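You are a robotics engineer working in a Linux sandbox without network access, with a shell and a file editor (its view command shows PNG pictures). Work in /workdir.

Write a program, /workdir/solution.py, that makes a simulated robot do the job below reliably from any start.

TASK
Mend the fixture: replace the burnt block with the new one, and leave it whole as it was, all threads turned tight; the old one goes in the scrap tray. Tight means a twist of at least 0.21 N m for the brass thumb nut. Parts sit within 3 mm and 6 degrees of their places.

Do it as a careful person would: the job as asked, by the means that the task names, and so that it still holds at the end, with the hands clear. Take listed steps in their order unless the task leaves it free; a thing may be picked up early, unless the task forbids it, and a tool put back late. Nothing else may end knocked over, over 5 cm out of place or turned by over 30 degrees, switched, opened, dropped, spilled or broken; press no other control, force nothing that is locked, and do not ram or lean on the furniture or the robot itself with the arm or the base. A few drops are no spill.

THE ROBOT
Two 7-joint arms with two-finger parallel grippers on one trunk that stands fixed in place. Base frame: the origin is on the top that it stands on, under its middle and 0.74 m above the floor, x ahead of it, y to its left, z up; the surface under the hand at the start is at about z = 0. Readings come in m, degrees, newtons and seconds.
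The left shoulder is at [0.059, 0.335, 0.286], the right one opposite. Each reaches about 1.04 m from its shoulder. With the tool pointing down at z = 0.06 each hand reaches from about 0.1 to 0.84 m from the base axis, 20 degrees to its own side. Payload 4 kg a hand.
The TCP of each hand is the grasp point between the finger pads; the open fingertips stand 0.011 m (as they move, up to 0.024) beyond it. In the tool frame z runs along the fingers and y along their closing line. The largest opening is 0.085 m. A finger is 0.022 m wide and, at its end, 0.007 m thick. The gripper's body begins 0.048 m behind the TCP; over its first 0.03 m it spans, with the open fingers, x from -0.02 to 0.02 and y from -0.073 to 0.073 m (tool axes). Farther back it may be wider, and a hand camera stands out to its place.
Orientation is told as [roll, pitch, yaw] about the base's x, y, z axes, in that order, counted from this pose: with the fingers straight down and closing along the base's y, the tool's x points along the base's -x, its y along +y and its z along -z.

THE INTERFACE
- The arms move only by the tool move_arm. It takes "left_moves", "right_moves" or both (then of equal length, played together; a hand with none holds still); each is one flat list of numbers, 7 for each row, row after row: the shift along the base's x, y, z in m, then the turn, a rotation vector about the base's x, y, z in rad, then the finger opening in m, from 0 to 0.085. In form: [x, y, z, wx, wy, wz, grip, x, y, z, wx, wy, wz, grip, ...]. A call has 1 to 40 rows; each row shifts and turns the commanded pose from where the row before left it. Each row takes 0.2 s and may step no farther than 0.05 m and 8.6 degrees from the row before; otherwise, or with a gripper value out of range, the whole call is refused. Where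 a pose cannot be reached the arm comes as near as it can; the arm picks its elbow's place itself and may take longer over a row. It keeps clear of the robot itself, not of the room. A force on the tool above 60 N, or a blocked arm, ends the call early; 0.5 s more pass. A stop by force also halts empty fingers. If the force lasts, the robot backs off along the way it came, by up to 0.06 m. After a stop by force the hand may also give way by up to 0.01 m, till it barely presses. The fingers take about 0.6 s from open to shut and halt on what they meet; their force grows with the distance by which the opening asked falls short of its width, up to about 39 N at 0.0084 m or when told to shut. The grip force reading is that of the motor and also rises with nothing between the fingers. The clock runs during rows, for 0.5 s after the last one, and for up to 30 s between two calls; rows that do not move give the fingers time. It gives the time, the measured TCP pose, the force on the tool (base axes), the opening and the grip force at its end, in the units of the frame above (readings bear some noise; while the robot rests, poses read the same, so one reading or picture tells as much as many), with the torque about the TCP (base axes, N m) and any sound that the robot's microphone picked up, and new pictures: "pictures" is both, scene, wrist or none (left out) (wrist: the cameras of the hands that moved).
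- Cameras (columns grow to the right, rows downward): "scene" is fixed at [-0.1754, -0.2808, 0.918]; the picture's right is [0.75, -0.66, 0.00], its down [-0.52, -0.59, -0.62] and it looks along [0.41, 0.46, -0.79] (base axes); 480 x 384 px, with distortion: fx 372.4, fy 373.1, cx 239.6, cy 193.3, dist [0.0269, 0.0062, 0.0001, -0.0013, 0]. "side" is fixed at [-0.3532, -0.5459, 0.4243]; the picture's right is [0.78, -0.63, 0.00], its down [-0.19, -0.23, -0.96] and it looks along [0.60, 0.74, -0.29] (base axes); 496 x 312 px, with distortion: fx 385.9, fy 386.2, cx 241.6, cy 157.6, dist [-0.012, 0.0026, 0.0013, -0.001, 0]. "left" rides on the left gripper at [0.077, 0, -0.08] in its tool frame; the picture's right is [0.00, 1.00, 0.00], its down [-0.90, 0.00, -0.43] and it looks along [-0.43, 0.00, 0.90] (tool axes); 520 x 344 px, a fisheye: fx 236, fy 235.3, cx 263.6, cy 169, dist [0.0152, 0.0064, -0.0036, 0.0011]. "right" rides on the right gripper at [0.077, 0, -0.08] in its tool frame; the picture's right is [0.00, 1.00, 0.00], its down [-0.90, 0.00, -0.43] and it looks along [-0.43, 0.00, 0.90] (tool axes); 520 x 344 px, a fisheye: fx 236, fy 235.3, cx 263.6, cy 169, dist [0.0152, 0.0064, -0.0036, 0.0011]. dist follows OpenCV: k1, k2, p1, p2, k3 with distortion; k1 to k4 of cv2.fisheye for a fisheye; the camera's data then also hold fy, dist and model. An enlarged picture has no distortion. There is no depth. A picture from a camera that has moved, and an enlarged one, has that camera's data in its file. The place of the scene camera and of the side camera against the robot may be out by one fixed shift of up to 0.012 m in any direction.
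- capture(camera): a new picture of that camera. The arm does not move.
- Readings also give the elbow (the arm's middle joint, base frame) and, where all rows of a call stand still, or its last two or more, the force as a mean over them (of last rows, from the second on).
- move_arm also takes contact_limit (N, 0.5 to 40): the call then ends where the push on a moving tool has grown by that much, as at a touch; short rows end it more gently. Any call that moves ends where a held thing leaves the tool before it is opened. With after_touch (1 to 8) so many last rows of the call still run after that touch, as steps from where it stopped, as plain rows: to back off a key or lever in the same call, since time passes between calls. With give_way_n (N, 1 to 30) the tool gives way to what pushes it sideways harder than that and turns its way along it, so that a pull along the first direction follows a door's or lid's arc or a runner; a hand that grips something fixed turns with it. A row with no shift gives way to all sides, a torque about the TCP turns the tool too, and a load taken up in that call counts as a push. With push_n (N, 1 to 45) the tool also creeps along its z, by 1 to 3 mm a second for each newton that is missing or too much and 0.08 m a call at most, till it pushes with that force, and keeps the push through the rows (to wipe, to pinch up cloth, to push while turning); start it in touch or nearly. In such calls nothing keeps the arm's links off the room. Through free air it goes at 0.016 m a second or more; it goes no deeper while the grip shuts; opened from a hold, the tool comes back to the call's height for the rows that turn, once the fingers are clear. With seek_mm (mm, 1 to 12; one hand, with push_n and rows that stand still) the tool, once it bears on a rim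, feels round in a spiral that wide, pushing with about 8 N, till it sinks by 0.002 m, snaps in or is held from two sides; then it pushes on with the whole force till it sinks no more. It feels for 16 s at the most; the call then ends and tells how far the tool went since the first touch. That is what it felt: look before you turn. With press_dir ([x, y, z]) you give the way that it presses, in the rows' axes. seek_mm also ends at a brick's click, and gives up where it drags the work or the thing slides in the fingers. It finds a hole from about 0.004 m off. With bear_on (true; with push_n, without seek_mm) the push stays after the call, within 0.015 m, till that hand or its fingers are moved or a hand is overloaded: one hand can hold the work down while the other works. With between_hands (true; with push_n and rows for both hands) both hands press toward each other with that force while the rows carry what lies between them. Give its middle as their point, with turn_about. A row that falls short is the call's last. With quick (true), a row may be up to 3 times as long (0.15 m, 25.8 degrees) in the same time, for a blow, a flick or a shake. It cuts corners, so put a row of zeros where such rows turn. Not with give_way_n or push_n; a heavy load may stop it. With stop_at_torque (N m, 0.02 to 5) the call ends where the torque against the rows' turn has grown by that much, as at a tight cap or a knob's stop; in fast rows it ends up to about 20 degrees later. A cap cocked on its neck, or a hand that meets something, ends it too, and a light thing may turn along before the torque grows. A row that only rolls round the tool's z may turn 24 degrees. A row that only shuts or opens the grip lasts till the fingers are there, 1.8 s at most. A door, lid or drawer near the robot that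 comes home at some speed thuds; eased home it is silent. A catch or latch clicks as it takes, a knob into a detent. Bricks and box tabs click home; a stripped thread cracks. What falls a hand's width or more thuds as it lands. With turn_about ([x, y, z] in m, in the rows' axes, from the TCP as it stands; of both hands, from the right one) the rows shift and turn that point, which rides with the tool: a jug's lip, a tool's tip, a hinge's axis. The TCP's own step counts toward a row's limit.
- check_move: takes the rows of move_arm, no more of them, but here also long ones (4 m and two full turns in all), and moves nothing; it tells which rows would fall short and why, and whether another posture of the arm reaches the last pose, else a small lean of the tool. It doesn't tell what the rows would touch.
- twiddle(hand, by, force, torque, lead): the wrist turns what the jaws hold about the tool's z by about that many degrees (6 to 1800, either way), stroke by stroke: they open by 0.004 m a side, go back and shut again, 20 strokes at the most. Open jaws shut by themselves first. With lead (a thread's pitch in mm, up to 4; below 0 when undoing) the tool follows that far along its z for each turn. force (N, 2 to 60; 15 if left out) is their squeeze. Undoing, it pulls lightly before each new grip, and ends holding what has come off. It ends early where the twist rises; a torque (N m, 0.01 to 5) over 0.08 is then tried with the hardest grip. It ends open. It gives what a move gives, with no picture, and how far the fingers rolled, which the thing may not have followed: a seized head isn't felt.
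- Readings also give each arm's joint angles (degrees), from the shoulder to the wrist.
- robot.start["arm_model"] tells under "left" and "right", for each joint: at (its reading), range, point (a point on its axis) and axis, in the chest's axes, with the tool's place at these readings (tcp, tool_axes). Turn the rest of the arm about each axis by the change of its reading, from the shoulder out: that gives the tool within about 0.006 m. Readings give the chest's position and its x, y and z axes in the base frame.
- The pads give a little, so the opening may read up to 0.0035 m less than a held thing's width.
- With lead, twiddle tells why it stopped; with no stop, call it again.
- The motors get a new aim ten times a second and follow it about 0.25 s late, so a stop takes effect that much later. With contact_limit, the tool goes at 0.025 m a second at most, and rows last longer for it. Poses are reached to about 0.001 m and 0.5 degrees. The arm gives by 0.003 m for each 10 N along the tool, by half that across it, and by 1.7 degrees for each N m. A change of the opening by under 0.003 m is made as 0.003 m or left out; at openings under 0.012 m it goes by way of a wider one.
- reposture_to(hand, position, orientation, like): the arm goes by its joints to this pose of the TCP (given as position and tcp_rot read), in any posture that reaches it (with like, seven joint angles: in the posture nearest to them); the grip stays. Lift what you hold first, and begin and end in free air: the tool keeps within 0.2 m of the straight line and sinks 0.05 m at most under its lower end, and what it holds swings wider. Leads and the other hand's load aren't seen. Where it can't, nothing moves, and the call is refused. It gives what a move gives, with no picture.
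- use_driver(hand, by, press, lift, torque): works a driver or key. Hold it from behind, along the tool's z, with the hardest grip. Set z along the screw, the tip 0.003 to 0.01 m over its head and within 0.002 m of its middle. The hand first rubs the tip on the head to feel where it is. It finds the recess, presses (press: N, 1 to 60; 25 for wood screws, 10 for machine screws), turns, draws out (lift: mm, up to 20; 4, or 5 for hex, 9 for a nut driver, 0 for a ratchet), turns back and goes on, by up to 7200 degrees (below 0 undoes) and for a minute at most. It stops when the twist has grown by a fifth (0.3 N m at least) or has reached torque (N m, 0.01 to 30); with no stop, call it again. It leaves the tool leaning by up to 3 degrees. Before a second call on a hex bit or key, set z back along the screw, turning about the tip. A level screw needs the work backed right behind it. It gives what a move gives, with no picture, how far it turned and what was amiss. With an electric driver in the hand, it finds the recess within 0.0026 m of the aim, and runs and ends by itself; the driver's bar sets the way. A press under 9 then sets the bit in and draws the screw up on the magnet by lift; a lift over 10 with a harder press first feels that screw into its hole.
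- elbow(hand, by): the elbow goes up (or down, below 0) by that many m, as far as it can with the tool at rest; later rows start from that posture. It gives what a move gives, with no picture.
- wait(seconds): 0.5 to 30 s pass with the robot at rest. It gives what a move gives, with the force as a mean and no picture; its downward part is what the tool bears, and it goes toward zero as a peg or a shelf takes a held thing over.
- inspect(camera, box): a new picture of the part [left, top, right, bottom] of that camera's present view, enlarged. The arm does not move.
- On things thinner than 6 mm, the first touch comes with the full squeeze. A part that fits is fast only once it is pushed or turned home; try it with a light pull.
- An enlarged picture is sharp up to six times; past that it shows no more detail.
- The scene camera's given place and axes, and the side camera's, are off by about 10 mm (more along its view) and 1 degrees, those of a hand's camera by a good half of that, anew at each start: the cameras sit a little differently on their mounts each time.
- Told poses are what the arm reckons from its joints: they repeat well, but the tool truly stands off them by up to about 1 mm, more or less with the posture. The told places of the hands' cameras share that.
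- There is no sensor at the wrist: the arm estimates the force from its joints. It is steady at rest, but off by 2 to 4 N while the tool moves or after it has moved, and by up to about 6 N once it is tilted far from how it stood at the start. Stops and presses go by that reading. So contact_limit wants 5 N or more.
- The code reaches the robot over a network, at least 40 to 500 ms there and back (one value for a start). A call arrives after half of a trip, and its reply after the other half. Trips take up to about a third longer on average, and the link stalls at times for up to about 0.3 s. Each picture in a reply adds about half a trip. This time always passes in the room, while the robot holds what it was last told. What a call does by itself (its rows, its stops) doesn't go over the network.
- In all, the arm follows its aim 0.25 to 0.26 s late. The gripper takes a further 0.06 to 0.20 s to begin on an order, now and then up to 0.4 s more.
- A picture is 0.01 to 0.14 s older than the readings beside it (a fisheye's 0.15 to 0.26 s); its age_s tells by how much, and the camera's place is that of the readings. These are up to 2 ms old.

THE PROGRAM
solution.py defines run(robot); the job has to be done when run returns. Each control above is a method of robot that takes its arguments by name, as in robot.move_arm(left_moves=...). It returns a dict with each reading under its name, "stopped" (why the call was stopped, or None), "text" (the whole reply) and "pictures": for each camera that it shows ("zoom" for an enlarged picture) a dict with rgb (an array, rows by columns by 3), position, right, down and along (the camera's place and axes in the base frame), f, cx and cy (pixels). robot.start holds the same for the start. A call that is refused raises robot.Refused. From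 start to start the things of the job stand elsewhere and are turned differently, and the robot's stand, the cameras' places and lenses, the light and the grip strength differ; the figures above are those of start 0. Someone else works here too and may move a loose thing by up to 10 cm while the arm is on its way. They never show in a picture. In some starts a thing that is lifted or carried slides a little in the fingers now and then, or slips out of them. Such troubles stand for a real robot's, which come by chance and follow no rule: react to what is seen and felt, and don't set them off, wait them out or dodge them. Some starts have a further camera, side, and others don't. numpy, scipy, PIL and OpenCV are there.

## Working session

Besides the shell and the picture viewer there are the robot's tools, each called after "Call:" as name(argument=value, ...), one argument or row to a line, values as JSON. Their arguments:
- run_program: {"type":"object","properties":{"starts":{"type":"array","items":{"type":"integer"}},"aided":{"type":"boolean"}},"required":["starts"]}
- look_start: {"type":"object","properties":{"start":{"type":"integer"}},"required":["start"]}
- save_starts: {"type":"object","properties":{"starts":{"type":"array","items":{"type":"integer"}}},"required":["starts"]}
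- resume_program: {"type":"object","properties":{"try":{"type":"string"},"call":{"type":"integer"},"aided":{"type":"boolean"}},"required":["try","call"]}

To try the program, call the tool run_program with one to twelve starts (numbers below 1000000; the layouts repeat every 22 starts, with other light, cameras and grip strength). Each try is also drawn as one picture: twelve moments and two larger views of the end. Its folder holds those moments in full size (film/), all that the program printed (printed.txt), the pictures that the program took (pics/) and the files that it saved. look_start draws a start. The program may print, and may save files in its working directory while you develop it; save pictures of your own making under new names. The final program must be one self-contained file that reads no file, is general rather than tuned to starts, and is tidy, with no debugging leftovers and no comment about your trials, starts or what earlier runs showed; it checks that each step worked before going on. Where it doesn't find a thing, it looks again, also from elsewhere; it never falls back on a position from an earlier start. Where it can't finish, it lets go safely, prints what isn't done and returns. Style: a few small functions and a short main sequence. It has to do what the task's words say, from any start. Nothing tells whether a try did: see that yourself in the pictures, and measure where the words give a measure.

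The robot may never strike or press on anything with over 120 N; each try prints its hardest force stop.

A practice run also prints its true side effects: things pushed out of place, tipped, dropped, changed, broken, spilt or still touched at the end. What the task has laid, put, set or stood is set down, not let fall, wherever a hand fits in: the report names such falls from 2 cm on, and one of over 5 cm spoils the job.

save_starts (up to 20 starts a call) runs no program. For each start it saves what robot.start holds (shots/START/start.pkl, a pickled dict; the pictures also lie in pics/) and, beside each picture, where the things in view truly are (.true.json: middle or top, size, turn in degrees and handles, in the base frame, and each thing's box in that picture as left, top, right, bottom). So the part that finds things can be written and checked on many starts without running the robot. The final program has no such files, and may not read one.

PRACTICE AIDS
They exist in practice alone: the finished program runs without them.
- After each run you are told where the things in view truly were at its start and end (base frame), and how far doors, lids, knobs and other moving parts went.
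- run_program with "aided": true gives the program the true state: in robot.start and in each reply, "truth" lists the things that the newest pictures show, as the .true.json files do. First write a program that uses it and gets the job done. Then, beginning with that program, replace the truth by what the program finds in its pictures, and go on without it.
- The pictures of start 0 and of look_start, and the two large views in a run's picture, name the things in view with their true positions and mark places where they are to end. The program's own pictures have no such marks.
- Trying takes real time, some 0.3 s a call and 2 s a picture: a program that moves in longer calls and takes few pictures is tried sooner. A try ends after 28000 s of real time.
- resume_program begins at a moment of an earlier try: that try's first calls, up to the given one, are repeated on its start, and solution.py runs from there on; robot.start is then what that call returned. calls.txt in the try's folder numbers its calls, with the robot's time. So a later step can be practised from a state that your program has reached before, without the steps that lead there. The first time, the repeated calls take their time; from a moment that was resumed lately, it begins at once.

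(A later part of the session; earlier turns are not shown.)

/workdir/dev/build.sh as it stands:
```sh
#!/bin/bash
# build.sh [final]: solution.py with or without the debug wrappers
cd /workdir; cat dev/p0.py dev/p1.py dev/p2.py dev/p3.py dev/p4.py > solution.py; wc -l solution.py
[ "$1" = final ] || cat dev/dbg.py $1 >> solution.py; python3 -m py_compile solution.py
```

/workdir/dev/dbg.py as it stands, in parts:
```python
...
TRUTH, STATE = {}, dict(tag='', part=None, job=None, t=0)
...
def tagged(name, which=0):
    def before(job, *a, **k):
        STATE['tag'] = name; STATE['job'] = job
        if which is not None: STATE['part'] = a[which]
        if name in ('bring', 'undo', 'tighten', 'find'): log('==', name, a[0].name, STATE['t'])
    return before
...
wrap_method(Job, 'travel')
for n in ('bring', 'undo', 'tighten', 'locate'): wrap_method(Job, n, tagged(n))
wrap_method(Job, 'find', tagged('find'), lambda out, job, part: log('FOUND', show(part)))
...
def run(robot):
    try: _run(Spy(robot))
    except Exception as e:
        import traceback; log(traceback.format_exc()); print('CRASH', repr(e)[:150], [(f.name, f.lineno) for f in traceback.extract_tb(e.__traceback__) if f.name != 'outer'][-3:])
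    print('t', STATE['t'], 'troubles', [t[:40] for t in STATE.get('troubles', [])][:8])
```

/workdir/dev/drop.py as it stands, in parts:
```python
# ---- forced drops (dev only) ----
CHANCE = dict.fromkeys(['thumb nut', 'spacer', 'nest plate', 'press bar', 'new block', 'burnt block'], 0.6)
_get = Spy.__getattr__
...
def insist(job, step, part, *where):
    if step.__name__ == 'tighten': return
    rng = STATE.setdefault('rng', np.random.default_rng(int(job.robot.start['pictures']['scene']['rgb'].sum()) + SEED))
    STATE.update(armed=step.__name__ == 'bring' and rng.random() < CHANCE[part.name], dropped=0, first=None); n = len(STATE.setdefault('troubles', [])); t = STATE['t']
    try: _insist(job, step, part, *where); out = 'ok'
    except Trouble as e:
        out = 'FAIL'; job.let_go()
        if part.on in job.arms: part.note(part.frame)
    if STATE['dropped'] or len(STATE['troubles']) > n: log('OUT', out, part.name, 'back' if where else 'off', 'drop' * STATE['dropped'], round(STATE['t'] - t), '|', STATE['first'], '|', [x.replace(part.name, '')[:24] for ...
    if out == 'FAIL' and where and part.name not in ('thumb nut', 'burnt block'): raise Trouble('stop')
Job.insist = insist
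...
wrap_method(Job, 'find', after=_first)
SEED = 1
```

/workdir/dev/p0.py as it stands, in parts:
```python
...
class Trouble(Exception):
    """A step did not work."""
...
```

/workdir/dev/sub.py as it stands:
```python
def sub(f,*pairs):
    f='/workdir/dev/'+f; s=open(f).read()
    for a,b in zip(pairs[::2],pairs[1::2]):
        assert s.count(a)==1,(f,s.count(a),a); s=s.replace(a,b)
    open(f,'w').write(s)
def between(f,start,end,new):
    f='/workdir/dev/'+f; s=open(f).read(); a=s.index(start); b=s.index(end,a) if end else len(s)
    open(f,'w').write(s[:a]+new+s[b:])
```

```bash
cd /workdir; python3 - <<'E'
import sys; sys.path.insert(0,'dev')
from sub import *
sub('drop.py',"    if out == 'FAIL' and where and part.name not in ('thumb nut', 'burnt block'): raise Trouble('stop')","    if out == 'FAIL': raise Trouble('stop')",
"'burnt block'], 0.6)","'burnt block'], 0.45)",'SEED = 1','SEED = 2')
sub('dbg.py',"for n in ('bring', 'undo', 'tighten', 'locate'):","for n in ('bring', 'undo', 'tighten', 'locate', 'drag'):","if name in ('bring', 'undo', 'tighten', 'find')","if name in ('bring', 'undo', 'tighten', 'find', 'drag')",
"[t[:40] for t in STATE.get('troubles', [])][:8]","len(STATE.get('troubles', [])), sorted({t[:32] for t in STATE.get('troubles', [])})[:5]")
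E
dev/build.sh dev/drop.py
```

```text
980 solution.py
```

Call:
run_program(
  starts=[66,67,68,71,73,74,75,77,79,80,85,86],
  aided=true,
)

```text
start 66: the program ran to its end; ended at 1641 s after 627 calls; force stops 0; side effects: none; picture: runs/029_start66/film.png
truly, at the start (base frame, m): fixture base middle [0.221, 0.25, 0.071], turned -114.0 degrees; new block middle [0.059, -0.102, 0.015], turned -37.0 degrees; blue nest plate middle [0.22, 0.25, 0.083], turned -114.0 degrees; black spacer middle [0.251, 0.319, 0.1], turned -114.0 degrees; black spacer middle [0.19, 0.181, 0.1], turned -114.0 degrees; press bar middle [0.22, 0.25, 0.112], turned -114.0 degrees; brass thumb nut middle [0.251, 0.319, 0.133], turned -114.0 degrees; brass thumb nut middle [0.19, 0.181, 0.133], turned -114.0 degrees; burnt block middle [0.22, 0.25, 0.067], turned -114.0 degrees; scrap tray top [0.235, -0.16, 0.004], turned -90.0 degrees; bottom left small parts cabinet drawer middle [0.565, 0.095, 0.339], slid to 0.0 (shut 0.0, open 0.125); bottom second small parts cabinet drawer middle [0.565, -0.002, 0.339], slid to 0.0 (shut 0.0, open 0.125); third left small parts cabinet drawer middle [0.565, 0.095, 0.412], slid to 0.0 (shut 0.0, open 0.125); third second small parts cabinet drawer middle [0.565, -0.002, 0.412], slid to 0.0 (shut 0.0, open 0.125); bottom third small parts cabinet drawer middle [0.565, -0.099, 0.339], slid to 0.0 (shut 0.0, open 0.125); second left small parts cabinet drawer middle [0.565, 0.095, 0.485], slid to 0.0 (shut 0.0, open 0.125)
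truly, at the end (base frame, m): fixture base middle [0.22, 0.25, 0.071], turned -114.0 degrees; new block middle [0.117, -0.025, 0.015], turned -15.0 degrees; blue nest plate middle [0.22, 0.25, 0.083], turned -114.0 degrees; black spacer middle [0.25, 0.319, 0.1], turned -112.0 degrees; black spacer middle [0.19, 0.182, 0.1], turned -113.0 degrees; press bar middle [0.305, 0.21, 0.022], turned -122.0 degrees; brass thumb nut middle [0.293, 0.063, 0.008], turned -173.0 degrees; brass thumb nut middle [0.294, 0.131, 0.008], turned 132.0 degrees; burnt block middle [0.22, 0.25, 0.067], turned -114.0 degrees; scrap tray top [0.235, -0.16, 0.004], turned -90.0 degrees; leaflet middle [0.457, 0.213, 0.133], turned -91.0 degrees; bottom left small parts cabinet drawer middle [0.565, 0.095, 0.339], slid to 0.0 (shut 0.0, open 0.125); third left small parts cabinet drawer middle [0.565, 0.095, 0.412], slid to 0.0 (shut 0.0, open 0.125); top left small parts cabinet drawer middle [0.565, 0.095, 0.558], slid to 0.0 (shut 0.0, open 0.125); bottom second small parts cabinet drawer middle [0.565, -0.002, 0.339], slid to 0.0 (shut 0.0, open 0.125); second left small parts cabinet drawer middle [0.565, 0.095, 0.485], slid to 0.0 (shut 0.0, open 0.125)
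truly, parts that move: bottom left small parts cabinet drawer slides from 0 (shut) to 125 (open) mm: 0 at the start, 0 to 0 on the way, 0 at the end; bottom second small parts cabinet drawer slides from 0 (shut) to 125 (open) mm: 0 at the start, 0 to 0 on the way, 0 at the end; third left small parts cabinet drawer slides from 0 (shut) to 125 (open) mm: 0 at the start, 0 to 0 on the way, 0 at the end; third second small parts cabinet drawer slides from 0 (shut) to 125 (open) mm: 0 at the start, 0 to 0 on the way, 0 at the end; bottom third small parts cabinet drawer slides from 0 (shut) to 125 (open) mm: 0 at the start, 0 to 0 on the way, 0 at the end; second left small parts cabinet drawer slides from 0 (shut) to 125 (open) mm: 0 at the start, 0 to 0 on the way, 0 at the end; second right small parts cabinet drawer slides from 0 (shut) to 125 (open) mm: 0 at the start, 0 to 0 on the way, 0 at the end; third right small parts cabinet drawer slides from 0 (shut) to 125 (open) mm: 0 at the start, 0 to 0 on the way, 0 at the end
The fixture is not mended: stop
t 1641.2 troubles 16 ['the arm was stopped on its way', 'the press bar is not to be seen', 'there is no way to move the pres']

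start 67: the program ran to its end; ended at 1709 s after 659 calls; force stops 0; side effects: none; picture: runs/029_start67/film.png
truly, at the start (base frame, m): fixture base middle [0.212, -0.045, 0.071], turned -87.0 degrees; new block middle [0.022, -0.139, 0.015], turned 172.0 degrees; blue nest plate middle [0.212, -0.045, 0.083], turned -87.0 degrees; black spacer middle [0.208, 0.03, 0.1], turned -87.0 degrees; black spacer middle [0.217, -0.12, 0.1], turned -87.0 degrees; press bar middle [0.212, -0.045, 0.112], turned -87.0 degrees; brass thumb nut middle [0.208, 0.03, 0.133], turned -87.0 degrees; brass thumb nut middle [0.217, -0.12, 0.133], turned -87.0 degrees; burnt block middle [0.212, -0.045, 0.067], turned -87.0 degrees; scrap tray top [0.235, -0.31, 0.004], turned -90.0 degrees; bottom right small parts cabinet drawer middle [0.565, -0.346, 0.339], slid to 0.0 (shut 0.0, open 0.125); third right small parts cabinet drawer middle [0.565, -0.346, 0.412], slid to 0.0 (shut 0.0, open 0.125); bottom left small parts cabinet drawer middle [0.565, -0.054, 0.339], slid to 0.0 (shut 0.0, open 0.125); third left small parts cabinet drawer middle [0.565, -0.054, 0.412], slid to 0.0 (shut 0.0, open 0.125); second right small parts cabinet drawer middle [0.565, -0.346, 0.485], slid to 0.0 (shut 0.0, open 0.125); bottom second small parts cabinet drawer middle [0.565, -0.151, 0.339], slid to 0.0 (shut 0.0, open 0.125)
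truly, at the end (base frame, m): 
truly, parts that move: bottom right small parts cabinet drawer slides from 0 (shut) to 125 (open) mm: 0 at the start, 0 to 0 on the way, 0 at the end; third right small parts cabinet drawer slides from 0 (shut) to 125 (open) mm: 0 at the start, 0 to 0 on the way, 0 at the end; bottom left small parts cabinet drawer slides from 0 (shut) to 125 (open) mm: 0 at the start, 0 to 0 on the way, 0 at the end; third left small parts cabinet drawer slides from 0 (shut) to 125 (open) mm: 0 at the start, 0 to 0 on the way, 0 at the end; second right small parts cabinet drawer slides from 0 (shut) to 125 (open) mm: 0 at the start, 0 to 0 on the way, 0 at the end; bottom second small parts cabinet drawer slides from 0 (shut) to 125 (open) mm: 0 at the start, 0 to 0 on the way, 0 at the end; bottom third small parts cabinet drawer slides from 0 (shut) to 125 (open) mm: 0 at the start, 0 to 0 on the way, 0 at the end; third third small parts cabinet drawer slides from 0 (shut) to 125 (open) mm: 0 at the start, 0 to 0 on the way, 0 at the end
The fixture is not mended: stop
t 1709.2 troubles 18 ['the arm was stopped on its way', 'there is no way to move the pres']

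start 68: the program ran to its end; ended at 1706 s after 805 calls; force stops 0; side effects: none; picture: runs/029_start68/film.png
truly, at the start (base frame, m): fixture base middle [0.151, 0.572, 0.071], turned -79.0 degrees; new block middle [0.293, 0.425, 0.015], turned 60.0 degrees; blue nest plate middle [0.151, 0.572, 0.083], turned -79.0 degrees; black spacer middle [0.137, 0.645, 0.1], turned -79.0 degrees; black spacer middle [0.166, 0.498, 0.1], turned -79.0 degrees; press bar middle [0.151, 0.572, 0.112], turned -79.0 degrees; brass thumb nut middle [0.137, 0.645, 0.133], turned -79.0 degrees; brass thumb nut middle [0.166, 0.498, 0.133], turned -79.0 degrees; burnt block middle [0.151, 0.572, 0.067], turned -79.0 degrees; scrap tray top [0.095, 0.174, 0.004], turned 96.0 degrees; bottom right small parts cabinet drawer middle [0.565, 0.155, 0.339], slid to 0.0 (shut 0.0, open 0.125); third right small parts cabinet drawer middle [0.565, 0.155, 0.412], slid to 0.0 (shut 0.0, open 0.125); bottom third small parts cabinet drawer middle [0.565, 0.252, 0.339], slid to 0.0 (shut 0.0, open 0.125); third third small parts cabinet drawer middle [0.565, 0.252, 0.412], slid to 0.0 (shut 0.0, open 0.125); second third small parts cabinet drawer middle [0.565, 0.252, 0.485], slid to 0.0 (shut 0.0, open 0.125); top third small parts cabinet drawer middle [0.565, 0.252, 0.558], slid to 0.0 (shut 0.0, open 0.125)
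truly, at the end (base frame, m): fixture base middle [0.151, 0.572, 0.071], turned -79.0 degrees; new block middle [0.31, 0.204, 0.015], turned 60.0 degrees; blue nest plate middle [0.151, 0.572, 0.083], turned -79.0 degrees; black spacer middle [0.187, 0.798, 0.015], turned -105.0 degrees; black spacer middle [0.149, 0.557, 0.091], turned 0.0 degrees; press bar middle [0.309, 0.746, 0.013], turned -45.0 degrees; brass thumb nut middle [0.134, 0.762, 0.008], turned -157.0 degrees; brass thumb nut middle [0.205, 0.746, 0.008], turned -137.0 degrees; burnt block middle [0.151, 0.571, 0.067], turned -79.0 degrees; scrap tray top [0.095, 0.174, 0.004], turned 96.0 degrees; leaflet middle [0.483, 0.404, 0.133], turned -92.0 degrees; bottom left small parts cabinet drawer middle [0.565, 0.446, 0.339], slid to 0.0 (shut 0.0, open 0.125); third left small parts cabinet drawer middle [0.565, 0.446, 0.412], slid to 0.0 (shut 0.0, open 0.125)
truly, parts that move: bottom right small parts cabinet drawer slides from 0 (shut) to 125 (open) mm: 0 at the start, 0 to 0 on the way, 0 at the end; third right small parts cabinet drawer slides from 0 (shut) to 125 (open) mm: 0 at the start, 0 to 0 on the way, 0 at the end; bottom third small parts cabinet drawer slides from 0 (shut) to 125 (open) mm: 0 at the start, 0 to 0 on the way, 0 at the end; third third small parts cabinet drawer slides from 0 (shut) to 125 (open) mm: 0 at the start, 0 to 0 on the way, 0 at the end; second third small parts cabinet drawer slides from 0 (shut) to 125 (open) mm: 0 at the start, 0 to 0 on the way, 0 at the end; top third small parts cabinet drawer slides from 0 (shut) to 125 (open) mm: 0 at the start, 0 to 0 on the way, 0 at the end; second second small parts cabinet drawer slides from 0 (shut) to 125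 (open) mm: 0 at the start, 0 to 0 on the way, 0 at the end; third second small parts cabinet drawer slides from 0 (shut) to 125 (open) mm: 0 at the start, 0 to 0 on the way, 0 at the end
The fixture is not mended: stop
t 1706.1 troubles 20 ['the arm was stopped on its way', 'the new block has been moved', 'the new block is not where it wa', 'the spacer is not to be seen']

start 71: the program ran to its end; ended at 1856 s after 836 calls; force stops 0; side effects: none; picture: runs/029_start71/film.png
truly, at the start (base frame, m): fixture base middle [0.243, 0.041, 0.071], turned -105.0 degrees; new block middle [0.022, -0.127, 0.015], turned 79.0 degrees; blue nest plate middle [0.243, 0.041, 0.083], turned -105.0 degrees; black spacer middle [0.262, 0.113, 0.1], turned -105.0 degrees; black spacer middle [0.223, -0.031, 0.1], turned -105.0 degrees; press bar middle [0.243, 0.041, 0.112], turned -105.0 degrees; brass thumb nut middle [0.262, 0.113, 0.133], turned -105.0 degrees; brass thumb nut middle [0.223, -0.031, 0.133], turned -105.0 degrees; burnt block middle [0.243, 0.041, 0.067], turned -105.0 degrees; scrap tray top [0.235, -0.21, 0.004], turned -90.0 degrees; bottom left small parts cabinet drawer middle [0.565, 0.045, 0.339], slid to 0.0 (shut 0.0, open 0.125); third left small parts cabinet drawer middle [0.565, 0.045, 0.412], slid to 0.0 (shut 0.0, open 0.125); third third small parts cabinet drawer middle [0.565, -0.149, 0.412], slid to 0.0 (shut 0.0, open 0.125); second third small parts cabinet drawer middle [0.565, -0.149, 0.485], slid to 0.0 (shut 0.0, open 0.125); second left small parts cabinet drawer middle [0.565, 0.045, 0.485], slid to 0.0 (shut 0.0, open 0.125); third second small parts cabinet drawer middle [0.565, -0.052, 0.412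], slid to 0.0 (shut 0.0, open 0.125)
truly, at the end (base frame, m): fixture base middle [0.243, 0.041, 0.071], turned -105.0 degrees; new block middle [0.31, 0.29, 0.015], turned 165.0 degrees; blue nest plate middle [0.242, 0.041, 0.083], turned -105.0 degrees; black spacer middle [0.242, 0.064, 0.093], turned 3.0 degrees; black spacer middle [0.222, -0.031, 0.1], turned -105.0 degrees; press bar middle [0.258, 0.219, 0.013], turned -15.0 degrees; brass thumb nut middle [0.018, 0.188, 0.008], turned -90.0 degrees; brass thumb nut middle [0.048, 0.134, 0.008], turned -159.0 degrees; burnt block middle [0.242, 0.041, 0.067], turned -105.0 degrees; scrap tray top [0.235, -0.21, 0.004], turned -90.0 degrees; leaflet middle [0.481, 0.047, 0.133], turned -82.0 degrees; top right small parts cabinet drawer middle [0.565, -0.246, 0.558], slid to 0.0 (shut 0.0, open 0.125); second right small parts cabinet drawer middle [0.565, -0.246, 0.485], slid to 0.0 (shut 0.0, open 0.125); top third small parts cabinet drawer middle [0.565, -0.149, 0.558], slid to 0.0 (shut 0.0, open 0.125); bottom left small parts cabinet drawer middle [0.565, 0.045, 0.339], slid to 0.0 (shut 0.0, open 0.125); second third small parts cabinet drawer middle [0.565, -0.149, 0.485], slid to 0.0 (shut 0.0, open 0.125)
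truly, parts that move: bottom left small parts cabinet drawer slides from 0 (shut) to 125 (open) mm: 0 at the start, 0 to 0 on the way, 0 at the end; third left small parts cabinet drawer slides from 0 (shut) to 125 (open) mm: 0 at the start, 0 to 0 on the way, 0 at the end; third third small parts cabinet drawer slides from 0 (shut) to 125 (open) mm: 0 at the start, 0 to 0 on the way, 0 at the end; second third small parts cabinet drawer slides from 0 (shut) to 125 (open) mm: 0 at the start, 0 to 0 on the way, 0 at the end; second left small parts cabinet drawer slides from 0 (shut) to 125 (open) mm: 0 at the start, 0 to 0 on the way, 0 at the end; third second small parts cabinet drawer slides from 0 (shut) to 125 (open) mm: 0 at the start, 0 to 0 on the way, 0 at the end; bottom third small parts cabinet drawer slides from 0 (shut) to 125 (open) mm: 0 at the start, 0 to 0 on the way, 0 at the end; second second small parts cabinet drawer slides from 0 (shut) to 125 (open) mm: 0 at the start, 0 to 0 on the way, 0 at the end
The fixture is not mended: stop
t 1855.7 troubles 20 ['the arm was stopped on its way', 'the fixture base is not where it', 'the spacer is not to be seen', 'the spacer is not where it was']

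start 73: the program ran to its end; ended at 2668 s after 1137 calls; force stops 0; side effects: none; picture: runs/029_start73/film.png
truly, at the start (base frame, m): fixture base middle [0.255, 0.046, 0.071], turned -89.0 degrees; new block middle [-0.006, -0.158, 0.015], turned 99.0 degrees; blue nest plate middle [0.255, 0.046, 0.083], turned -89.0 degrees; black spacer middle [0.254, 0.121, 0.1], turned -89.0 degrees; black spacer middle [0.257, -0.029, 0.1], turned -89.0 degrees; press bar middle [0.255, 0.046, 0.112], turned -89.0 degrees; brass thumb nut middle [0.254, 0.121, 0.133], turned -89.0 degrees; brass thumb nut middle [0.257, -0.029, 0.133], turned -89.0 degrees; burnt block middle [0.255, 0.046, 0.067], turned -89.0 degrees; scrap tray top [0.235, -0.31, 0.004], turned -90.0 degrees; bottom third small parts cabinet drawer middle [0.565, -0.248, 0.339], slid to 0.0 (shut 0.0, open 0.125); third third small parts cabinet drawer middle [0.565, -0.248, 0.412], slid to 0.0 (shut 0.0, open 0.125); bottom second small parts cabinet drawer middle [0.565, -0.151, 0.339], slid to 0.0 (shut 0.0, open 0.125); third second small parts cabinet drawer middle [0.565, -0.151, 0.412], slid to 0.0 (shut 0.0, open 0.125); second third small parts cabinet drawer middle [0.565, -0.248, 0.485], slid to 0.0 (shut 0.0, open 0.125); bottom right small parts cabinet drawer middle [0.565, -0.346, 0.339], slid to 0.0 (shut 0.0, open 0.125)
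truly, at the end (base frame, m): 
truly, parts that move: bottom third small parts cabinet drawer slides from 0 (shut) to 125 (open) mm: 0 at the start, 0 to 0 on the way, 0 at the end; third third small parts cabinet drawer slides from 0 (shut) to 125 (open) mm: 0 at the start, 0 to 0 on the way, 0 at the end; bottom second small parts cabinet drawer slides from 0 (shut) to 125 (open) mm: 0 at the start, 0 to 0 on the way, 0 at the end; third second small parts cabinet drawer slides from 0 (shut) to 125 (open) mm: 0 at the start, 0 to 0 on the way, 0 at the end; second third small parts cabinet drawer slides from 0 (shut) to 125 (open) mm: 0 at the start, 0 to 0 on the way, 0 at the end; bottom right small parts cabinet drawer slides from 0 (shut) to 125 (open) mm: 0 at the start, 0 to 0 on the way, 0 at the end; second right small parts cabinet drawer slides from 0 (shut) to 125 (open) mm: 0 at the start, 0 to 0 on the way, 0 at the end; third right small parts cabinet drawer slides from 0 (shut) to 125 (open) mm: 0 at the start, 0 to 0 on the way, 0 at the end
DROP burnt block put [0.0616 0.1666 0.0414]
The fixture is not mended: stop
t 2667.4 troubles 24 ['the arm was stopped on its way', 'the burnt block did not go down', 'the burnt block does not rest wh', 'the burnt block is not to be see', 'the burnt block is not where it ']

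start 74: the program ran to its end; ended at 1505 s after 614 calls; force stops 0; side effects: none; picture: runs/029_start74/film.png
truly, at the start (base frame, m): fixture base middle [0.234, -0.033, 0.071], turned -95.0 degrees; new block middle [-0.005, -0.223, 0.015], turned -71.0 degrees; blue nest plate middle [0.234, -0.033, 0.083], turned -95.0 degrees; black spacer middle [0.241, 0.042, 0.1], turned -95.0 degrees; black spacer middle [0.227, -0.108, 0.1], turned -95.0 degrees; press bar middle [0.234, -0.033, 0.112], turned -95.0 degrees; brass thumb nut middle [0.241, 0.042, 0.133], turned -95.0 degrees; brass thumb nut middle [0.227, -0.108, 0.133], turned -95.0 degrees; burnt block middle [0.234, -0.033, 0.067], turned -95.0 degrees; scrap tray top [0.235, -0.31, 0.004], turned -90.0 degrees; third left small parts cabinet drawer middle [0.565, -0.055, 0.412], slid to 0.0 (shut 0.0, open 0.125); bottom left small parts cabinet drawer middle [0.565, -0.055, 0.339], slid to 0.0 (shut 0.0, open 0.125); second left small parts cabinet drawer middle [0.565, -0.055, 0.485], slid to 0.0 (shut 0.0, open 0.125); bottom third small parts cabinet drawer middle [0.565, -0.249, 0.339], slid to 0.0 (shut 0.0, open 0.125); third third small parts cabinet drawer middle [0.565, -0.249, 0.412], slid to 0.0 (shut 0.0, open 0.125); bottom right small parts cabinet drawer middle [0.565, -0.346, 0.339], slid to 0.0 (shut 0.0, open 0.125)
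truly, at the end (base frame, m): fixture base middle [0.234, -0.033, 0.071], turned -95.0 degrees; new block middle [0.31, 0.221, 0.015], turned 0.0 degrees; blue nest plate middle [0.234, -0.033, 0.083], turned -95.0 degrees; black spacer middle [0.241, 0.041, 0.1], turned -95.0 degrees; black spacer middle [0.227, -0.107, 0.1], turned -95.0 degrees; press bar middle [0.238, -0.035, 0.103], turned -36.0 degrees; brass thumb nut middle [0.222, 0.255, 0.008], turned -178.0 degrees; brass thumb nut middle [0.045, 0.151, 0.008], turned 45.0 degrees; burnt block middle [0.234, -0.033, 0.067], turned -95.0 degrees; scrap tray top [0.235, -0.31, 0.004], turned -90.0 degrees; leaflet middle [0.462, 0.037, 0.133], turned -94.0 degrees; bottom left small parts cabinet drawer middle [0.565, -0.055, 0.339], slid to 0.0 (shut 0.0, open 0.125); bottom second small parts cabinet drawer middle [0.565, -0.152, 0.339], slid to 0.0 (shut 0.0, open 0.125); third left small parts cabinet drawer middle [0.565, -0.055, 0.412], slid to 0.0 (shut 0.0, open 0.125); third second small parts cabinet drawer middle [0.565, -0.152, 0.412], slid to 0.0 (shut 0.0, open 0.125); scrap tray middle [0.235, -0.31, 0.015], turned -90.0 degrees
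truly, parts that move: third left small parts cabinet drawer slides from 0 (shut) to 125 (open) mm: 0 at the start, 0 to 0 on the way, 0 at the end; bottom left small parts cabinet drawer slides from 0 (shut) to 125 (open) mm: 0 at the start, 0 to 0 on the way, 0 at the end; second left small parts cabinet drawer slides from 0 (shut) to 125 (open) mm: 0 at the start, 0 to 0 on the way, 0 at the end; bottom third small parts cabinet drawer slides from 0 (shut) to 125 (open) mm: 0 at the start, 0 to 0 on the way, 0 at the end; third third small parts cabinet drawer slides from 0 (shut) to 125 (open) mm: 0 at the start, 0 to 0 on the way, 0 at the end; bottom right small parts cabinet drawer slides from 0 (shut) to 125 (open) mm: 0 at the start, 0 to 0 on the way, 0 at the end; third right small parts cabinet drawer slides from 0 (shut) to 125 (open) mm: 0 at the start, 0 to 0 on the way, 0 at the end; second third small parts cabinet drawer slides from 0 (shut) to 125 (open) mm: 0 at the start, 0 to 0 on the way, 0 at the end
The fixture is not mended: stop
t 1504.6 troubles 17 ['the arm was stopped on its way', 'the press bar is not to be seen', 'there is no way to move the pres']

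start 75: the program ran to its end; ended at 1622 s after 768 calls; force stops 0; side effects: none; picture: runs/029_start75/film.png
truly, at the start (base frame, m): fixture base middle [0.151, 0.117, 0.071], turned -81.0 degrees; new block middle [0.108, -0.189, 0.015], turned -65.0 degrees; blue nest plate middle [0.151, 0.117, 0.083], turned -81.0 degrees; black spacer middle [0.139, 0.192, 0.1], turned -81.0 degrees; black spacer middle [0.162, 0.043, 0.1], turned -81.0 degrees; press bar middle [0.151, 0.117, 0.112], turned -81.0 degrees; brass thumb nut middle [0.139, 0.192, 0.133], turned -81.0 degrees; brass thumb nut middle [0.162, 0.043, 0.133], turned -81.0 degrees; burnt block middle [0.151, 0.117, 0.067], turned -81.0 degrees; scrap tray top [0.235, -0.26, 0.004], turned -90.0 degrees; bottom left small parts cabinet drawer middle [0.565, -0.005, 0.339], slid to 0.0 (shut 0.0, open 0.125); third left small parts cabinet drawer middle [0.565, -0.005, 0.412], slid to 0.0 (shut 0.0, open 0.125); bottom second small parts cabinet drawer middle [0.565, -0.102, 0.339], slid to 0.0 (shut 0.0, open 0.125); third second small parts cabinet drawer middle [0.565, -0.102, 0.412], slid to 0.0 (shut 0.0, open 0.125); second left small parts cabinet drawer middle [0.565, -0.005, 0.485], slid to 0.0 (shut 0.0, open 0.125); second second small parts cabinet drawer middle [0.565, -0.102, 0.485], slid to 0.0 (shut 0.0, open 0.125)
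truly, at the end (base frame, m): fixture base middle [0.151, 0.118, 0.071], turned -81.0 degrees; new block middle [0.309, -0.112, 0.015], turned -45.0 degrees; blue nest plate middle [0.151, 0.118, 0.083], turned -81.0 degrees; black spacer middle [0.159, 0.117, 0.093], turned -82.0 degrees; black spacer middle [0.162, 0.043, 0.1], turned -81.0 degrees; press bar middle [0.274, 0.308, 0.013], turned -90.0 degrees; brass thumb nut middle [0.204, 0.291, 0.008], turned 81.0 degrees; brass thumb nut middle [0.293, 0.099, 0.008], turned -180.0 degrees; burnt block middle [0.151, 0.118, 0.067], turned -81.0 degrees; scrap tray top [0.235, -0.26, 0.004], turned -90.0 degrees; leaflet middle [0.444, 0.077, 0.133], turned -79.0 degrees; scrap tray middle [0.235, -0.26, 0.015], turned -90.0 degrees; bottom left small parts cabinet drawer middle [0.565, -0.005, 0.339], slid to 0.0 (shut 0.0, open 0.125); bottom second small parts cabinet drawer middle [0.565, -0.102, 0.339], slid to 0.0 (shut 0.0, open 0.125); top left small parts cabinet drawer middle [0.565, -0.005, 0.558], slid to 0.0 (shut 0.0, open 0.125); third left small parts cabinet drawer middle [0.565, -0.005, 0.412], slid to 0.0 (shut 0.0, open 0.125)
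truly, parts that move: bottom left small parts cabinet drawer slides from 0 (shut) to 125 (open) mm: 0 at the start, 0 to 0 on the way, 0 at the end; third left small parts cabinet drawer slides from 0 (shut) to 125 (open) mm: 0 at the start, 0 to 0 on the way, 0 at the end; bottom second small parts cabinet drawer slides from 0 (shut) to 125 (open) mm: 0 at the start, 0 to 0 on the way, 0 at the end; third second small parts cabinet drawer slides from 0 (shut) to 125 (open) mm: 0 at the start, 0 to 0 on the way, 0 at the end; second left small parts cabinet drawer slides from 0 (shut) to 125 (open) mm: 0 at the start, 0 to 0 on the way, 0 at the end; second second small parts cabinet drawer slides from 0 (shut) to 125 (open) mm: 0 at the start, 0 to 0 on the way, 0 at the end; second right small parts cabinet drawer slides from 0 (shut) to 125 (open) mm: 0 at the start, 0 to 0 on the way, 0 at the end; third right small parts cabinet drawer slides from 0 (shut) to 125 (open) mm: 0 at the start, 0 to 0 on the way, 0 at the end
The fixture is not mended: stop
t 1622.1 troubles 17 ['the arm was stopped on its way', 'the spacer is not to be seen']

start 77: the program ran to its end; ended at 1160 s after 504 calls; force stops 0; side effects: fx nut0 on the floor; picture: runs/029_start77/film.png
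truly, at the start (base frame, m): fixture base middle [0.192, -0.123, 0.071], turned 59.0 degrees; new block middle [0.159, 0.103, 0.015], turned 140.0 degrees; blue nest plate middle [0.192, -0.123, 0.083], turned 59.0 degrees; black spacer middle [0.153, -0.187, 0.1], turned 59.0 degrees; black spacer middle [0.231, -0.059, 0.1], turned 59.0 degrees; press bar middle [0.192, -0.123, 0.112], turned 59.0 degrees; brass thumb nut middle [0.153, -0.187, 0.133], turned 59.0 degrees; brass thumb nut middle [0.231, -0.059, 0.133], turned 59.0 degrees; burnt block middle [0.192, -0.123, 0.067], turned 59.0 degrees; scrap tray top [0.015, 0.16, 0.004], turned 90.0 degrees
truly, at the end (base frame, m): fixture base middle [0.191, -0.122, 0.071], turned 60.0 degrees; new block middle [0.258, 0.045, 0.015], turned 165.0 degrees; blue nest plate middle [0.191, -0.122, 0.083], turned 60.0 degrees; black spacer middle [0.153, -0.186, 0.1], turned 60.0 degrees; black spacer middle [0.229, -0.057, 0.1], turned 60.0 degrees; press bar middle [0.191, -0.122, 0.112], turned 60.0 degrees; brass thumb nut middle [0.95, -0.459, -0.727], turned 69.0 degrees; brass thumb nut middle [0.229, -0.057, 0.133], turned 60.0 degrees; burnt block middle [0.191, -0.122, 0.067], turned 60.0 degrees; scrap tray top [0.015, 0.16, 0.004], turned 90.0 degrees; yellow barrel plug middle [0.117, 0.458, 0.006], turned 90.0 degrees; yellow lead middle [0.208, 0.439, 0.002]; yellow flat plug middle [0.117, 0.418, 0.005], turned 90.0 degrees; blue flat plug middle [0.117, 0.51, 0.005], turned 90.0 degrees; blue lead middle [0.208, 0.53, 0.002]; blue barrel plug middle [0.117, 0.55, 0.006], turned 90.0 degrees
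truly, parts that move: bottom left small parts cabinet drawer slides from 0 (shut) to 125 (open) mm: 0 at the start, 0 to 0 on the way, 0 at the end; bottom right small parts cabinet drawer slides from 0 (shut) to 125 (open) mm: 0 at the start, 0 to 0 on the way, 0 at the end; bottom third small parts cabinet drawer slides from 0 (shut) to 125 (open) mm: 0 at the start, 0 to 0 on the way, 0 at the end; third right small parts cabinet drawer slides from 0 (shut) to 125 (open) mm: 0 at the start, 0 to 0 on the way, 0 at the end; bottom second small parts cabinet drawer slides from 0 (shut) to 125 (open) mm: 0 at the start, 0 to 0 on the way, 0 at the end; third third small parts cabinet drawer slides from 0 (shut) to 125 (open) mm: 0 at the start, 0 to 0 on the way, 0 at the end
The fixture is not mended: stop
t 1159.7 troubles 16 ['the arm was stopped on its way', 'the new block has been moved', 'the thumb nut did not come away', 'the thumb nut is not to be seen', 'there is no way to move the thum']

start 79: the program ran to its end; ended at 1509 s after 805 calls; force stops 0; side effects: none; picture: runs/029_start79/film.png
truly, at the start (base frame, m): fixture base middle [0.219, 0.119, 0.071], turned -80.0 degrees; new block middle [0.104, -0.185, 0.015], turned -103.0 degrees; blue nest plate middle [0.219, 0.119, 0.083], turned -80.0 degrees; black spacer middle [0.205, 0.192, 0.1], turned -80.0 degrees; black spacer middle [0.232, 0.045, 0.1], turned -80.0 degrees; press bar middle [0.219, 0.119, 0.112], turned -80.0 degrees; brass thumb nut middle [0.205, 0.192, 0.133], turned -80.0 degrees; brass thumb nut middle [0.232, 0.045, 0.133], turned -80.0 degrees; burnt block middle [0.219, 0.119, 0.067], turned -80.0 degrees; scrap tray top [0.235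, -0.21, 0.004], turned -90.0 degrees; third second small parts cabinet drawer middle [0.565, -0.052, 0.412], slid to 0.0 (shut 0.0, open 0.125); bottom second small parts cabinet drawer middle [0.565, -0.052, 0.339], slid to 0.0 (shut 0.0, open 0.125); second second small parts cabinet drawer middle [0.565, -0.052, 0.485], slid to 0.0 (shut 0.0, open 0.125); third third small parts cabinet drawer middle [0.565, -0.149, 0.412], slid to 0.0 (shut 0.0, open 0.125); bottom third small parts cabinet drawer middle [0.565, -0.149, 0.339], slid to 0.0 (shut 0.0, open 0.125); third left small parts cabinet drawer middle [0.565, 0.045, 0.412], slid to 0.0 (shut 0.0, open 0.125)
truly, at the end (base frame, m): fixture base middle [0.219, 0.118, 0.071], turned -80.0 degrees; new block middle [0.154, -0.077, 0.015], turned -135.0 degrees; blue nest plate middle [0.064, 0.133, 0.006], turned -60.0 degrees; black spacer middle [0.257, -0.042, 0.015], turned -135.0 degrees; black spacer middle [0.117, -0.026, 0.009], turned 131.0 degrees; press bar middle [0.31, 0.274, 0.013], turned -75.0 degrees; brass thumb nut middle [0.223, 0.29, 0.008], turned -158.0 degrees; brass thumb nut middle [0.311, -0.043, 0.008], turned 159.0 degrees; burnt block middle [0.188, 0.428, 0.02], turned -150.0 degrees; scrap tray top [0.235, -0.21, 0.004], turned -90.0 degrees; second left small parts cabinet drawer middle [0.565, 0.045, 0.485], slid to 0.0 (shut 0.0, open 0.125)
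truly, parts that move: third second small parts cabinet drawer slides from 0 (shut) to 125 (open) mm: 0 at the start, 0 to 0 on the way, 0 at the end; bottom second small parts cabinet drawer slides from 0 (shut) to 125 (open) mm: 0 at the start, 0 to 0 on the way, 0 at the end; second second small parts cabinet drawer slides from 0 (shut) to 125 (open) mm: 0 at the start, 0 to 0 on the way, 0 at the end; third third small parts cabinet drawer slides from 0 (shut) to 125 (open) mm: 0 at the start, 0 to 0 on the way, 0 at the end; bottom third small parts cabinet drawer slides from 0 (shut) to 125 (open) mm: 0 at the start, 0 to 0 on the way, 0 at the end; third left small parts cabinet drawer slides from 0 (shut) to 125 (open) mm: 0 at the start, 0 to 0 on the way, 0 at the end; second right small parts cabinet drawer slides from 0 (shut) to 125 (open) mm: 0 at the start, 0 to 0 on the way, 0 at the end; third right small parts cabinet drawer slides from 0 (shut) to 125 (open) mm: 0 at the start, 0 to 0 on the way, 0 at the end
The fixture is not mended: stop
t 1509.1 troubles 8 ['the arm was stopped on its way', 'the burnt block is not to be see', 'there is no way to move the nest']

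start 80: the program ran to its end; ended at 1068 s after 451 calls; force stops 0; side effects: none; picture: runs/029_start80/film.png
truly, at the start (base frame, m): fixture base middle [0.252, 0.059, 0.071], turned -77.0 degrees; new block middle [0.059, -0.139, 0.015], turned 133.0 degrees; blue nest plate middle [0.252, 0.059, 0.083], turned -77.0 degrees; black spacer middle [0.234, 0.132, 0.1], turned -77.0 degrees; black spacer middle [0.269, -0.014, 0.1], turned -77.0 degrees; press bar middle [0.252, 0.059, 0.112], turned -77.0 degrees; brass thumb nut middle [0.234, 0.132, 0.133], turned -77.0 degrees; brass thumb nut middle [0.269, -0.014, 0.133], turned -77.0 degrees; burnt block middle [0.252, 0.059, 0.067], turned -77.0 degrees; scrap tray top [0.235, -0.31, 0.004], turned -90.0 degrees; third second small parts cabinet drawer middle [0.565, -0.151, 0.412], slid to 0.0 (shut 0.0, open 0.125); second second small parts cabinet drawer middle [0.565, -0.151, 0.485], slid to 0.0 (shut 0.0, open 0.125); third left small parts cabinet drawer middle [0.565, -0.054, 0.412], slid to 0.0 (shut 0.0, open 0.125); bottom second small parts cabinet drawer middle [0.565, -0.151, 0.339], slid to 0.0 (shut 0.0, open 0.125); second left small parts cabinet drawer middle [0.565, -0.054, 0.485], slid to 0.0 (shut 0.0, open 0.125); bottom left small parts cabinet drawer middle [0.565, -0.054, 0.339], slid to 0.0 (shut 0.0, open 0.125)
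truly, at the end (base frame, m): fixture base middle [0.251, 0.059, 0.071], turned -77.0 degrees; new block middle [0.059, -0.139, 0.015], turned 133.0 degrees; blue nest plate middle [0.252, 0.059, 0.083], turned -77.0 degrees; black spacer middle [0.234, 0.132, 0.1], turned -77.0 degrees; black spacer middle [0.269, -0.014, 0.1], turned -76.0 degrees; press bar middle [0.251, 0.059, 0.112], turned -77.0 degrees; brass thumb nut middle [0.234, 0.132, 0.133], turned -76.0 degrees; brass thumb nut middle [0.309, 0.003, 0.06], turned 28.0 degrees; burnt block middle [0.251, 0.059, 0.067], turned -77.0 degrees; scrap tray top [0.235, -0.31, 0.004], turned -90.0 degrees; leaflet middle [0.473, -0.068, 0.133], turned -88.0 degrees; top right small parts cabinet drawer middle [0.565, -0.346, 0.558], slid to 0.0 (shut 0.0, open 0.125); top third small parts cabinet drawer middle [0.565, -0.248, 0.558], slid to 0.0 (shut 0.0, open 0.125); bottom left small parts cabinet drawer middle [0.565, -0.054, 0.339], slid to 0.0 (shut 0.0, open 0.125); second right small parts cabinet drawer middle [0.565, -0.346, 0.485], slid to 0.0 (shut 0.0, open 0.125); second third small parts cabinet drawer middle [0.565, -0.248, 0.485], slid to 0.0 (shut 0.0, open 0.125)
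truly, parts that move: third second small parts cabinet drawer slides from 0 (shut) to 125 (open) mm: 0 at the start, 0 to 0 on the way, 0 at the end; second second small parts cabinet drawer slides from 0 (shut) to 125 (open) mm: 0 at the start, 0 to 0 on the way, 0 at the end; third left small parts cabinet drawer slides from 0 (shut) to 125 (open) mm: 0 at the start, 0 to 0 on the way, 0 at the end; bottom second small parts cabinet drawer slides from 0 (shut) to 125 (open) mm: 0 at the start, 0 to 0 on the way, 0 at the end; second left small parts cabinet drawer slides from 0 (shut) to 125 (open) mm: 0 at the start, 0 to 0 on the way, 0 at the end; bottom left small parts cabinet drawer slides from 0 (shut) to 125 (open) mm: 0 at the start, 0 to 0 on the way, 0 at the end; second right small parts cabinet drawer slides from 0 (shut) to 125 (open) mm: 0 at the start, 0 to 0 on the way, 0 at the end; third right small parts cabinet drawer slides from 0 (shut) to 125 (open) mm: 0 at the start, 0 to 0 on the way, 0 at the end
The fixture is not mended: stop
t 1068.1 troubles 15 ['the arm was stopped on its way', 'the fingers met something', 'the thumb nut is not where it wa', 'there is no way to move the thum']

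start 85: the program ran to its end; ended at 1355 s after 527 calls; force stops 0; side effects: none; picture: runs/029_start85/film.png
truly, at the start (base frame, m): fixture base middle [0.167, 0.029, 0.071], turned -119.0 degrees; new block middle [0.08, -0.208, 0.015], turned -110.0 degrees; blue nest plate middle [0.167, 0.029, 0.083], turned -119.0 degrees; black spacer middle [0.204, 0.095, 0.1], turned -119.0 degrees; black spacer middle [0.131, -0.037, 0.1], turned -119.0 degrees; press bar middle [0.167, 0.029, 0.112], turned -119.0 degrees; brass thumb nut middle [0.204, 0.095, 0.133], turned -119.0 degrees; brass thumb nut middle [0.131, -0.037, 0.133], turned -119.0 degrees; burnt block middle [0.167, 0.029, 0.067], turned -119.0 degrees; scrap tray top [0.235, -0.21, 0.004], turned -90.0 degrees; bottom right small parts cabinet drawer middle [0.565, -0.245, 0.339], slid to 0.0 (shut 0.0, open 0.125); third right small parts cabinet drawer middle [0.565, -0.245, 0.412], slid to 0.0 (shut 0.0, open 0.125); bottom third small parts cabinet drawer middle [0.565, -0.148, 0.339], slid to 0.0 (shut 0.0, open 0.125); third third small parts cabinet drawer middle [0.565, -0.148, 0.412], slid to 0.0 (shut 0.0, open 0.125); third left small parts cabinet drawer middle [0.565, 0.046, 0.412], slid to 0.0 (shut 0.0, open 0.125); bottom left small parts cabinet drawer middle [0.565, 0.046, 0.339], slid to 0.0 (shut 0.0, open 0.125)
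truly, at the end (base frame, m): fixture base middle [0.168, 0.029, 0.071], turned -119.0 degrees; new block middle [0.276, -0.042, 0.015], turned -105.0 degrees; blue nest plate middle [0.168, 0.029, 0.083], turned -119.0 degrees; black spacer middle [0.204, 0.095, 0.1], turned -119.0 degrees; black spacer middle [0.131, -0.037, 0.1], turned -119.0 degrees; press bar middle [0.168, 0.029, 0.112], turned -119.0 degrees; brass thumb nut middle [0.204, 0.095, 0.133], turned -119.0 degrees; brass thumb nut middle [0.174, 0.005, 0.133], turned -95.0 degrees; burnt block middle [0.168, 0.029, 0.067], turned -119.0 degrees; scrap tray top [0.235, -0.21, 0.004], turned -90.0 degrees; yellow barrel plug middle [0.133, -0.508, 0.006], turned -90.0 degrees; yellow flat plug middle [0.133, -0.468, 0.005], turned -90.0 degrees; blue flat plug middle [0.133, -0.56, 0.005], turned -90.0 degrees; blue barrel plug middle [0.133, -0.6, 0.006], turned -90.0 degrees; yellow lead middle [0.042, -0.489, 0.002]; blue lead middle [0.042, -0.58, 0.002]
truly, parts that move: bottom right small parts cabinet drawer slides from 0 (shut) to 125 (open) mm: 0 at the start, 0 to 0 on the way, 0 at the end; third right small parts cabinet drawer slides from 0 (shut) to 125 (open) mm: 0 at the start, 0 to 0 on the way, 0 at the end; bottom third small parts cabinet drawer slides from 0 (shut) to 125 (open) mm: 0 at the start, 0 to 0 on the way, 0 at the end; third third small parts cabinet drawer slides from 0 (shut) to 125 (open) mm: 0 at the start, 0 to 0 on the way, 0 at the end; third left small parts cabinet drawer slides from 0 (shut) to 125 (open) mm: 0 at the start, 0 to 0 on the way, 0 at the end; bottom left small parts cabinet drawer slides from 0 (shut) to 125 (open) mm: 0 at the start,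 0 to 0 on the way, 0 at the end; second right small parts cabinet drawer slides from 0 (shut) to 125 (open) mm: 0 at the start, 0 to 0 on the way, 0 at the end; second third small parts cabinet drawer slides from 0 (shut) to 125 (open) mm: 0 at the start, 0 to 0 on the way, 0 at the end
The fixture is not mended: stop
t 1354.4 troubles 15 ['the arm was stopped on its way', 'the thumb nut is not to be seen', 'there is no way to move the thum']

start 86: the program ran to its end; ended at 1862 s after 926 calls; force stops 0; side effects: none; picture: runs/029_start86/film.png
truly, at the start (base frame, m): fixture base middle [0.161, 0.076, 0.071], turned -108.0 degrees; new block middle [0.082, -0.143, 0.015], turned -40.0 degrees; blue nest plate middle [0.161, 0.076, 0.083], turned -108.0 degrees; black spacer middle [0.184, 0.148, 0.1], turned -108.0 degrees; black spacer middle [0.137, 0.005, 0.1], turned -108.0 degrees; press bar middle [0.161, 0.076, 0.112], turned -108.0 degrees; brass thumb nut middle [0.184, 0.148, 0.133], turned -108.0 degrees; brass thumb nut middle [0.137, 0.005, 0.133], turned -108.0 degrees; burnt block middle [0.161, 0.076, 0.067], turned -108.0 degrees; scrap tray top [0.235, -0.26, 0.004], turned -90.0 degrees; bottom second small parts cabinet drawer middle [0.565, -0.101, 0.339], slid to 0.0 (shut 0.0, open 0.125); third second small parts cabinet drawer middle [0.565, -0.101, 0.412], slid to 0.0 (shut 0.0, open 0.125); bottom left small parts cabinet drawer middle [0.565, -0.004, 0.339], slid to 0.0 (shut 0.0, open 0.125); bottom third small parts cabinet drawer middle [0.565, -0.198, 0.339], slid to 0.0 (shut 0.0, open 0.125); third left small parts cabinet drawer middle [0.565, -0.004, 0.412], slid to 0.0 (shut 0.0, open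 0.125); third third small parts cabinet drawer middle [0.565, -0.198, 0.412], slid to 0.0 (shut 0.0, open 0.125)
truly, at the end (base frame, m): fixture base middle [0.161, 0.076, 0.071], turned -108.0 degrees; new block middle [0.31, 0.238, 0.015], turned 0.0 degrees; blue nest plate middle [0.236, 0.031, 0.006], turned -108.0 degrees; black spacer middle [0.206, 0.29, 0.015], turned -101.0 degrees; black spacer middle [0.257, 0.308, 0.015], turned -115.0 degrees; press bar middle [0.263, -0.027, 0.013], turned -110.0 degrees; brass thumb nut middle [0.31, -0.528, 0.008], turned -113.0 degrees; brass thumb nut middle [0.224, 0.235, 0.008], turned 63.0 degrees; burnt block middle [0.161, 0.076, 0.067], turned -108.0 degrees; scrap tray top [0.235, -0.26, 0.004], turned -90.0 degrees; leaflet middle [0.433, -0.023, 0.133], turned -89.0 degrees; scrap tray middle [0.235, -0.26, 0.015], turned -90.0 degrees; bottom left small parts cabinet drawer middle [0.565, -0.004, 0.339], slid to 0.0 (shut 0.0, open 0.125); bottom second small parts cabinet drawer middle [0.565, -0.101, 0.339], slid to 0.0 (shut 0.0, open 0.125); third left small parts cabinet drawer middle [0.565, -0.004, 0.412], slid to 0.0 (shut 0.0, open 0.125); third second small parts cabinet drawer middle [0.565, -0.101, 0.412], slid to 0.0 (shut 0.0, open 0.125)
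truly, parts that move: bottom second small parts cabinet drawer slides from 0 (shut) to 125 (open) mm: 0 at the start, 0 to 0 on the way, 0 at the end; third second small parts cabinet drawer slides from 0 (shut) to 125 (open) mm: 0 at the start, 0 to 0 on the way, 0 at the end; bottom left small parts cabinet drawer slides from 0 (shut) to 125 (open) mm: 0 at the start, 0 to 0 on the way, 0 at the end; bottom third small parts cabinet drawer slides from 0 (shut) to 125 (open) mm: 0 at the start, 0 to 0 on the way, 0 at the end; third left small parts cabinet drawer slides from 0 (shut) to 125 (open) mm: 0 at the start, 0 to 0 on the way, 0 at the end; third third small parts cabinet drawer slides from 0 (shut) to 125 (open) mm: 0 at the start, 0 to 0 on the way, 0 at the end; second right small parts cabinet drawer slides from 0 (shut) to 125 (open) mm: 0 at the start, 0 to 0 on the way, 0 at the end; third right small parts cabinet drawer slides from 0 (shut) to 125 (open) mm: 0 at the start, 0 to 0 on the way, 0 at the end
DROP nest plate put [0.2015 0.0456 0.1867]
The fixture is not mended: stop
t 1861.6 troubles 21 ['the arm was stopped on its way', 'the nest plate is not to be seen', 'the new block does not rest wher', 'there is no way to move the nest']
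```

```bash
cd /workdir; grep "^OUT" runs/029_*/log.txt | grep -E "drop|FAIL" | sed 's/runs.029_start//; s/.log.txt:OUT//; s/  */ /g; s/there is no way to move/noway/g; s/the is not to be seen/unseen/g; s/the arm was stopped on i/stop/g; s/'"'"'//g' | cut -c1-170
```

```text
66 FAIL press bar off drop 1038 | [380 122 11] lean 49 e [-75.2 87.6 10.5] yaw -31.0 tilt 119 | [unseen, unseen, noway , unseen, unseen]
67 ok thumb nut off drop 299 | [292 -60 8] lean 0 e [1. 0.5 0. ] tilt 180 | []
67 ok thumb nut off drop 288 | [208 91 15] lean 30 e [ -0. -61.3 118.2] tilt 0 | []
67 FAIL press bar off drop 938 | [347 -16 -2] lean 1 e [-135.1 -28.7 114.4] yaw -14.6 tilt 0 | [noway , noway , noway , noway , noway ]
68 ok press bar off drop 98 | [266 604 13] lean 0 e [ 0.9 1.4 -0. ] yaw -0.4 tilt 0 | []
68 ok spacer off drop 92 | [192 627 67] lean 0 e [0.6 0.7 0. ] tilt 0 | []
68 FAIL spacer off drop 915 | None | [unseen, unseen, unseen, unseen, unseen]
71 ok thumb nut off drop 416 | [242 41 71] lean 0 e [ 1.1 -0.4 0. ] yaw -0.0 tilt 0 | [the fixture base is not , stop]
71 ok thumb nut off drop 323 | [186 300 13] lean 90 e [1.2 0. 0. ] tilt 90 | []
71 FAIL spacer off drop 897 | [178 -66 10] lean 90 e [43.9 35.4 90. ] tilt 0 | [unseen, unseen, unseen, unseen, unseen]
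73 ok thumb nut off drop 273 | [261 -9 133] lean 0 e [ 0.3 -0.6 0. ] tilt 0 | []
73 ok press bar off drop 588 | [327 168 -3] lean 1 e [ 0.3 0.5 16.4] yaw 0.2 tilt 180 | [noway , unseen, unseen, unseen, unseen]
73 FAIL burnt block back drop 1363 | [252 46 70] lean 14 e [ 4. -0.2 -3.1] yaw 1.7 tilt 0 | [the is not where it was, unseen, the is not where it was, the is not where it
74 ok thumb nut off drop 283 | [101 -86 8] lean 0 e [ 0.1 -1.1 0. ] tilt 180 | []
74 FAIL press bar off drop 864 | [379 -79 11] lean 49 e [-141.4 43.7 91.5] yaw 57.7 tilt 90 | [unseen, unseen, noway , unseen, unseen]
75 ok thumb nut off drop 308 | [153 163 133] lean 0 e [-2. 1.2 0. ] tilt 0 | []
75 FAIL spacer off drop 908 | None | [unseen, unseen, unseen, unseen, unseen]
77 FAIL thumb nut off drop 1040 | [230 -59 133] lean 0 e [0.9 0.1 0. ] tilt 0 | [unseen, unseen, unseen, unseen, the did not come away]
79 ok nest plate off drop 377 | [87 22 19] lean 8 e [-0.6 -0.3 -1.3] yaw -0.7 tilt 7 | [noway , noway , noway , noway ]
79 FAIL burnt block back drop 512 | [261 120 66] lean 169 e [0.6 0.6 5.4] yaw 0.4 tilt 14 | [unseen, unseen]
80 FAIL thumb nut off drop 1001 | [308 4 60] lean 180 e [ 0.6 -0.7 0. ] tilt 180 | [the is not where it was, noway , the is not where it was, noway , the is not where it 
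85 FAIL thumb nut off drop 1167 | [ 136 -468 13] lean 90 e [ 38.2 472.9 120. ] tilt 0 | [unseen, unseen, unseen, unseen, unseen]
86 ok thumb nut off drop 257 | [ 222 -117 8] lean 0 e [ 0.3 -0. 0. ] tilt 180 | []
86 ok thumb nut off drop 318 | [316 114 13] lean 90 e [-0.3 0.4 0. ] tilt 90 | []
86 ok spacer off drop 99 | [201 140 100] lean 0 e [0.3 0.4 0. ] tilt 0 | []
86 ok spacer off drop 92 | [137 5 102] lean 0 e [-0.2 0.4 -1.6] tilt 0 | []
86 FAIL nest plate off drop 805 | [161 76 115] lean 12 e [-0.5 0.7 0.7] yaw 0.1 tilt 10 | [unseen, unseen, stop, unseen, noway ]
```

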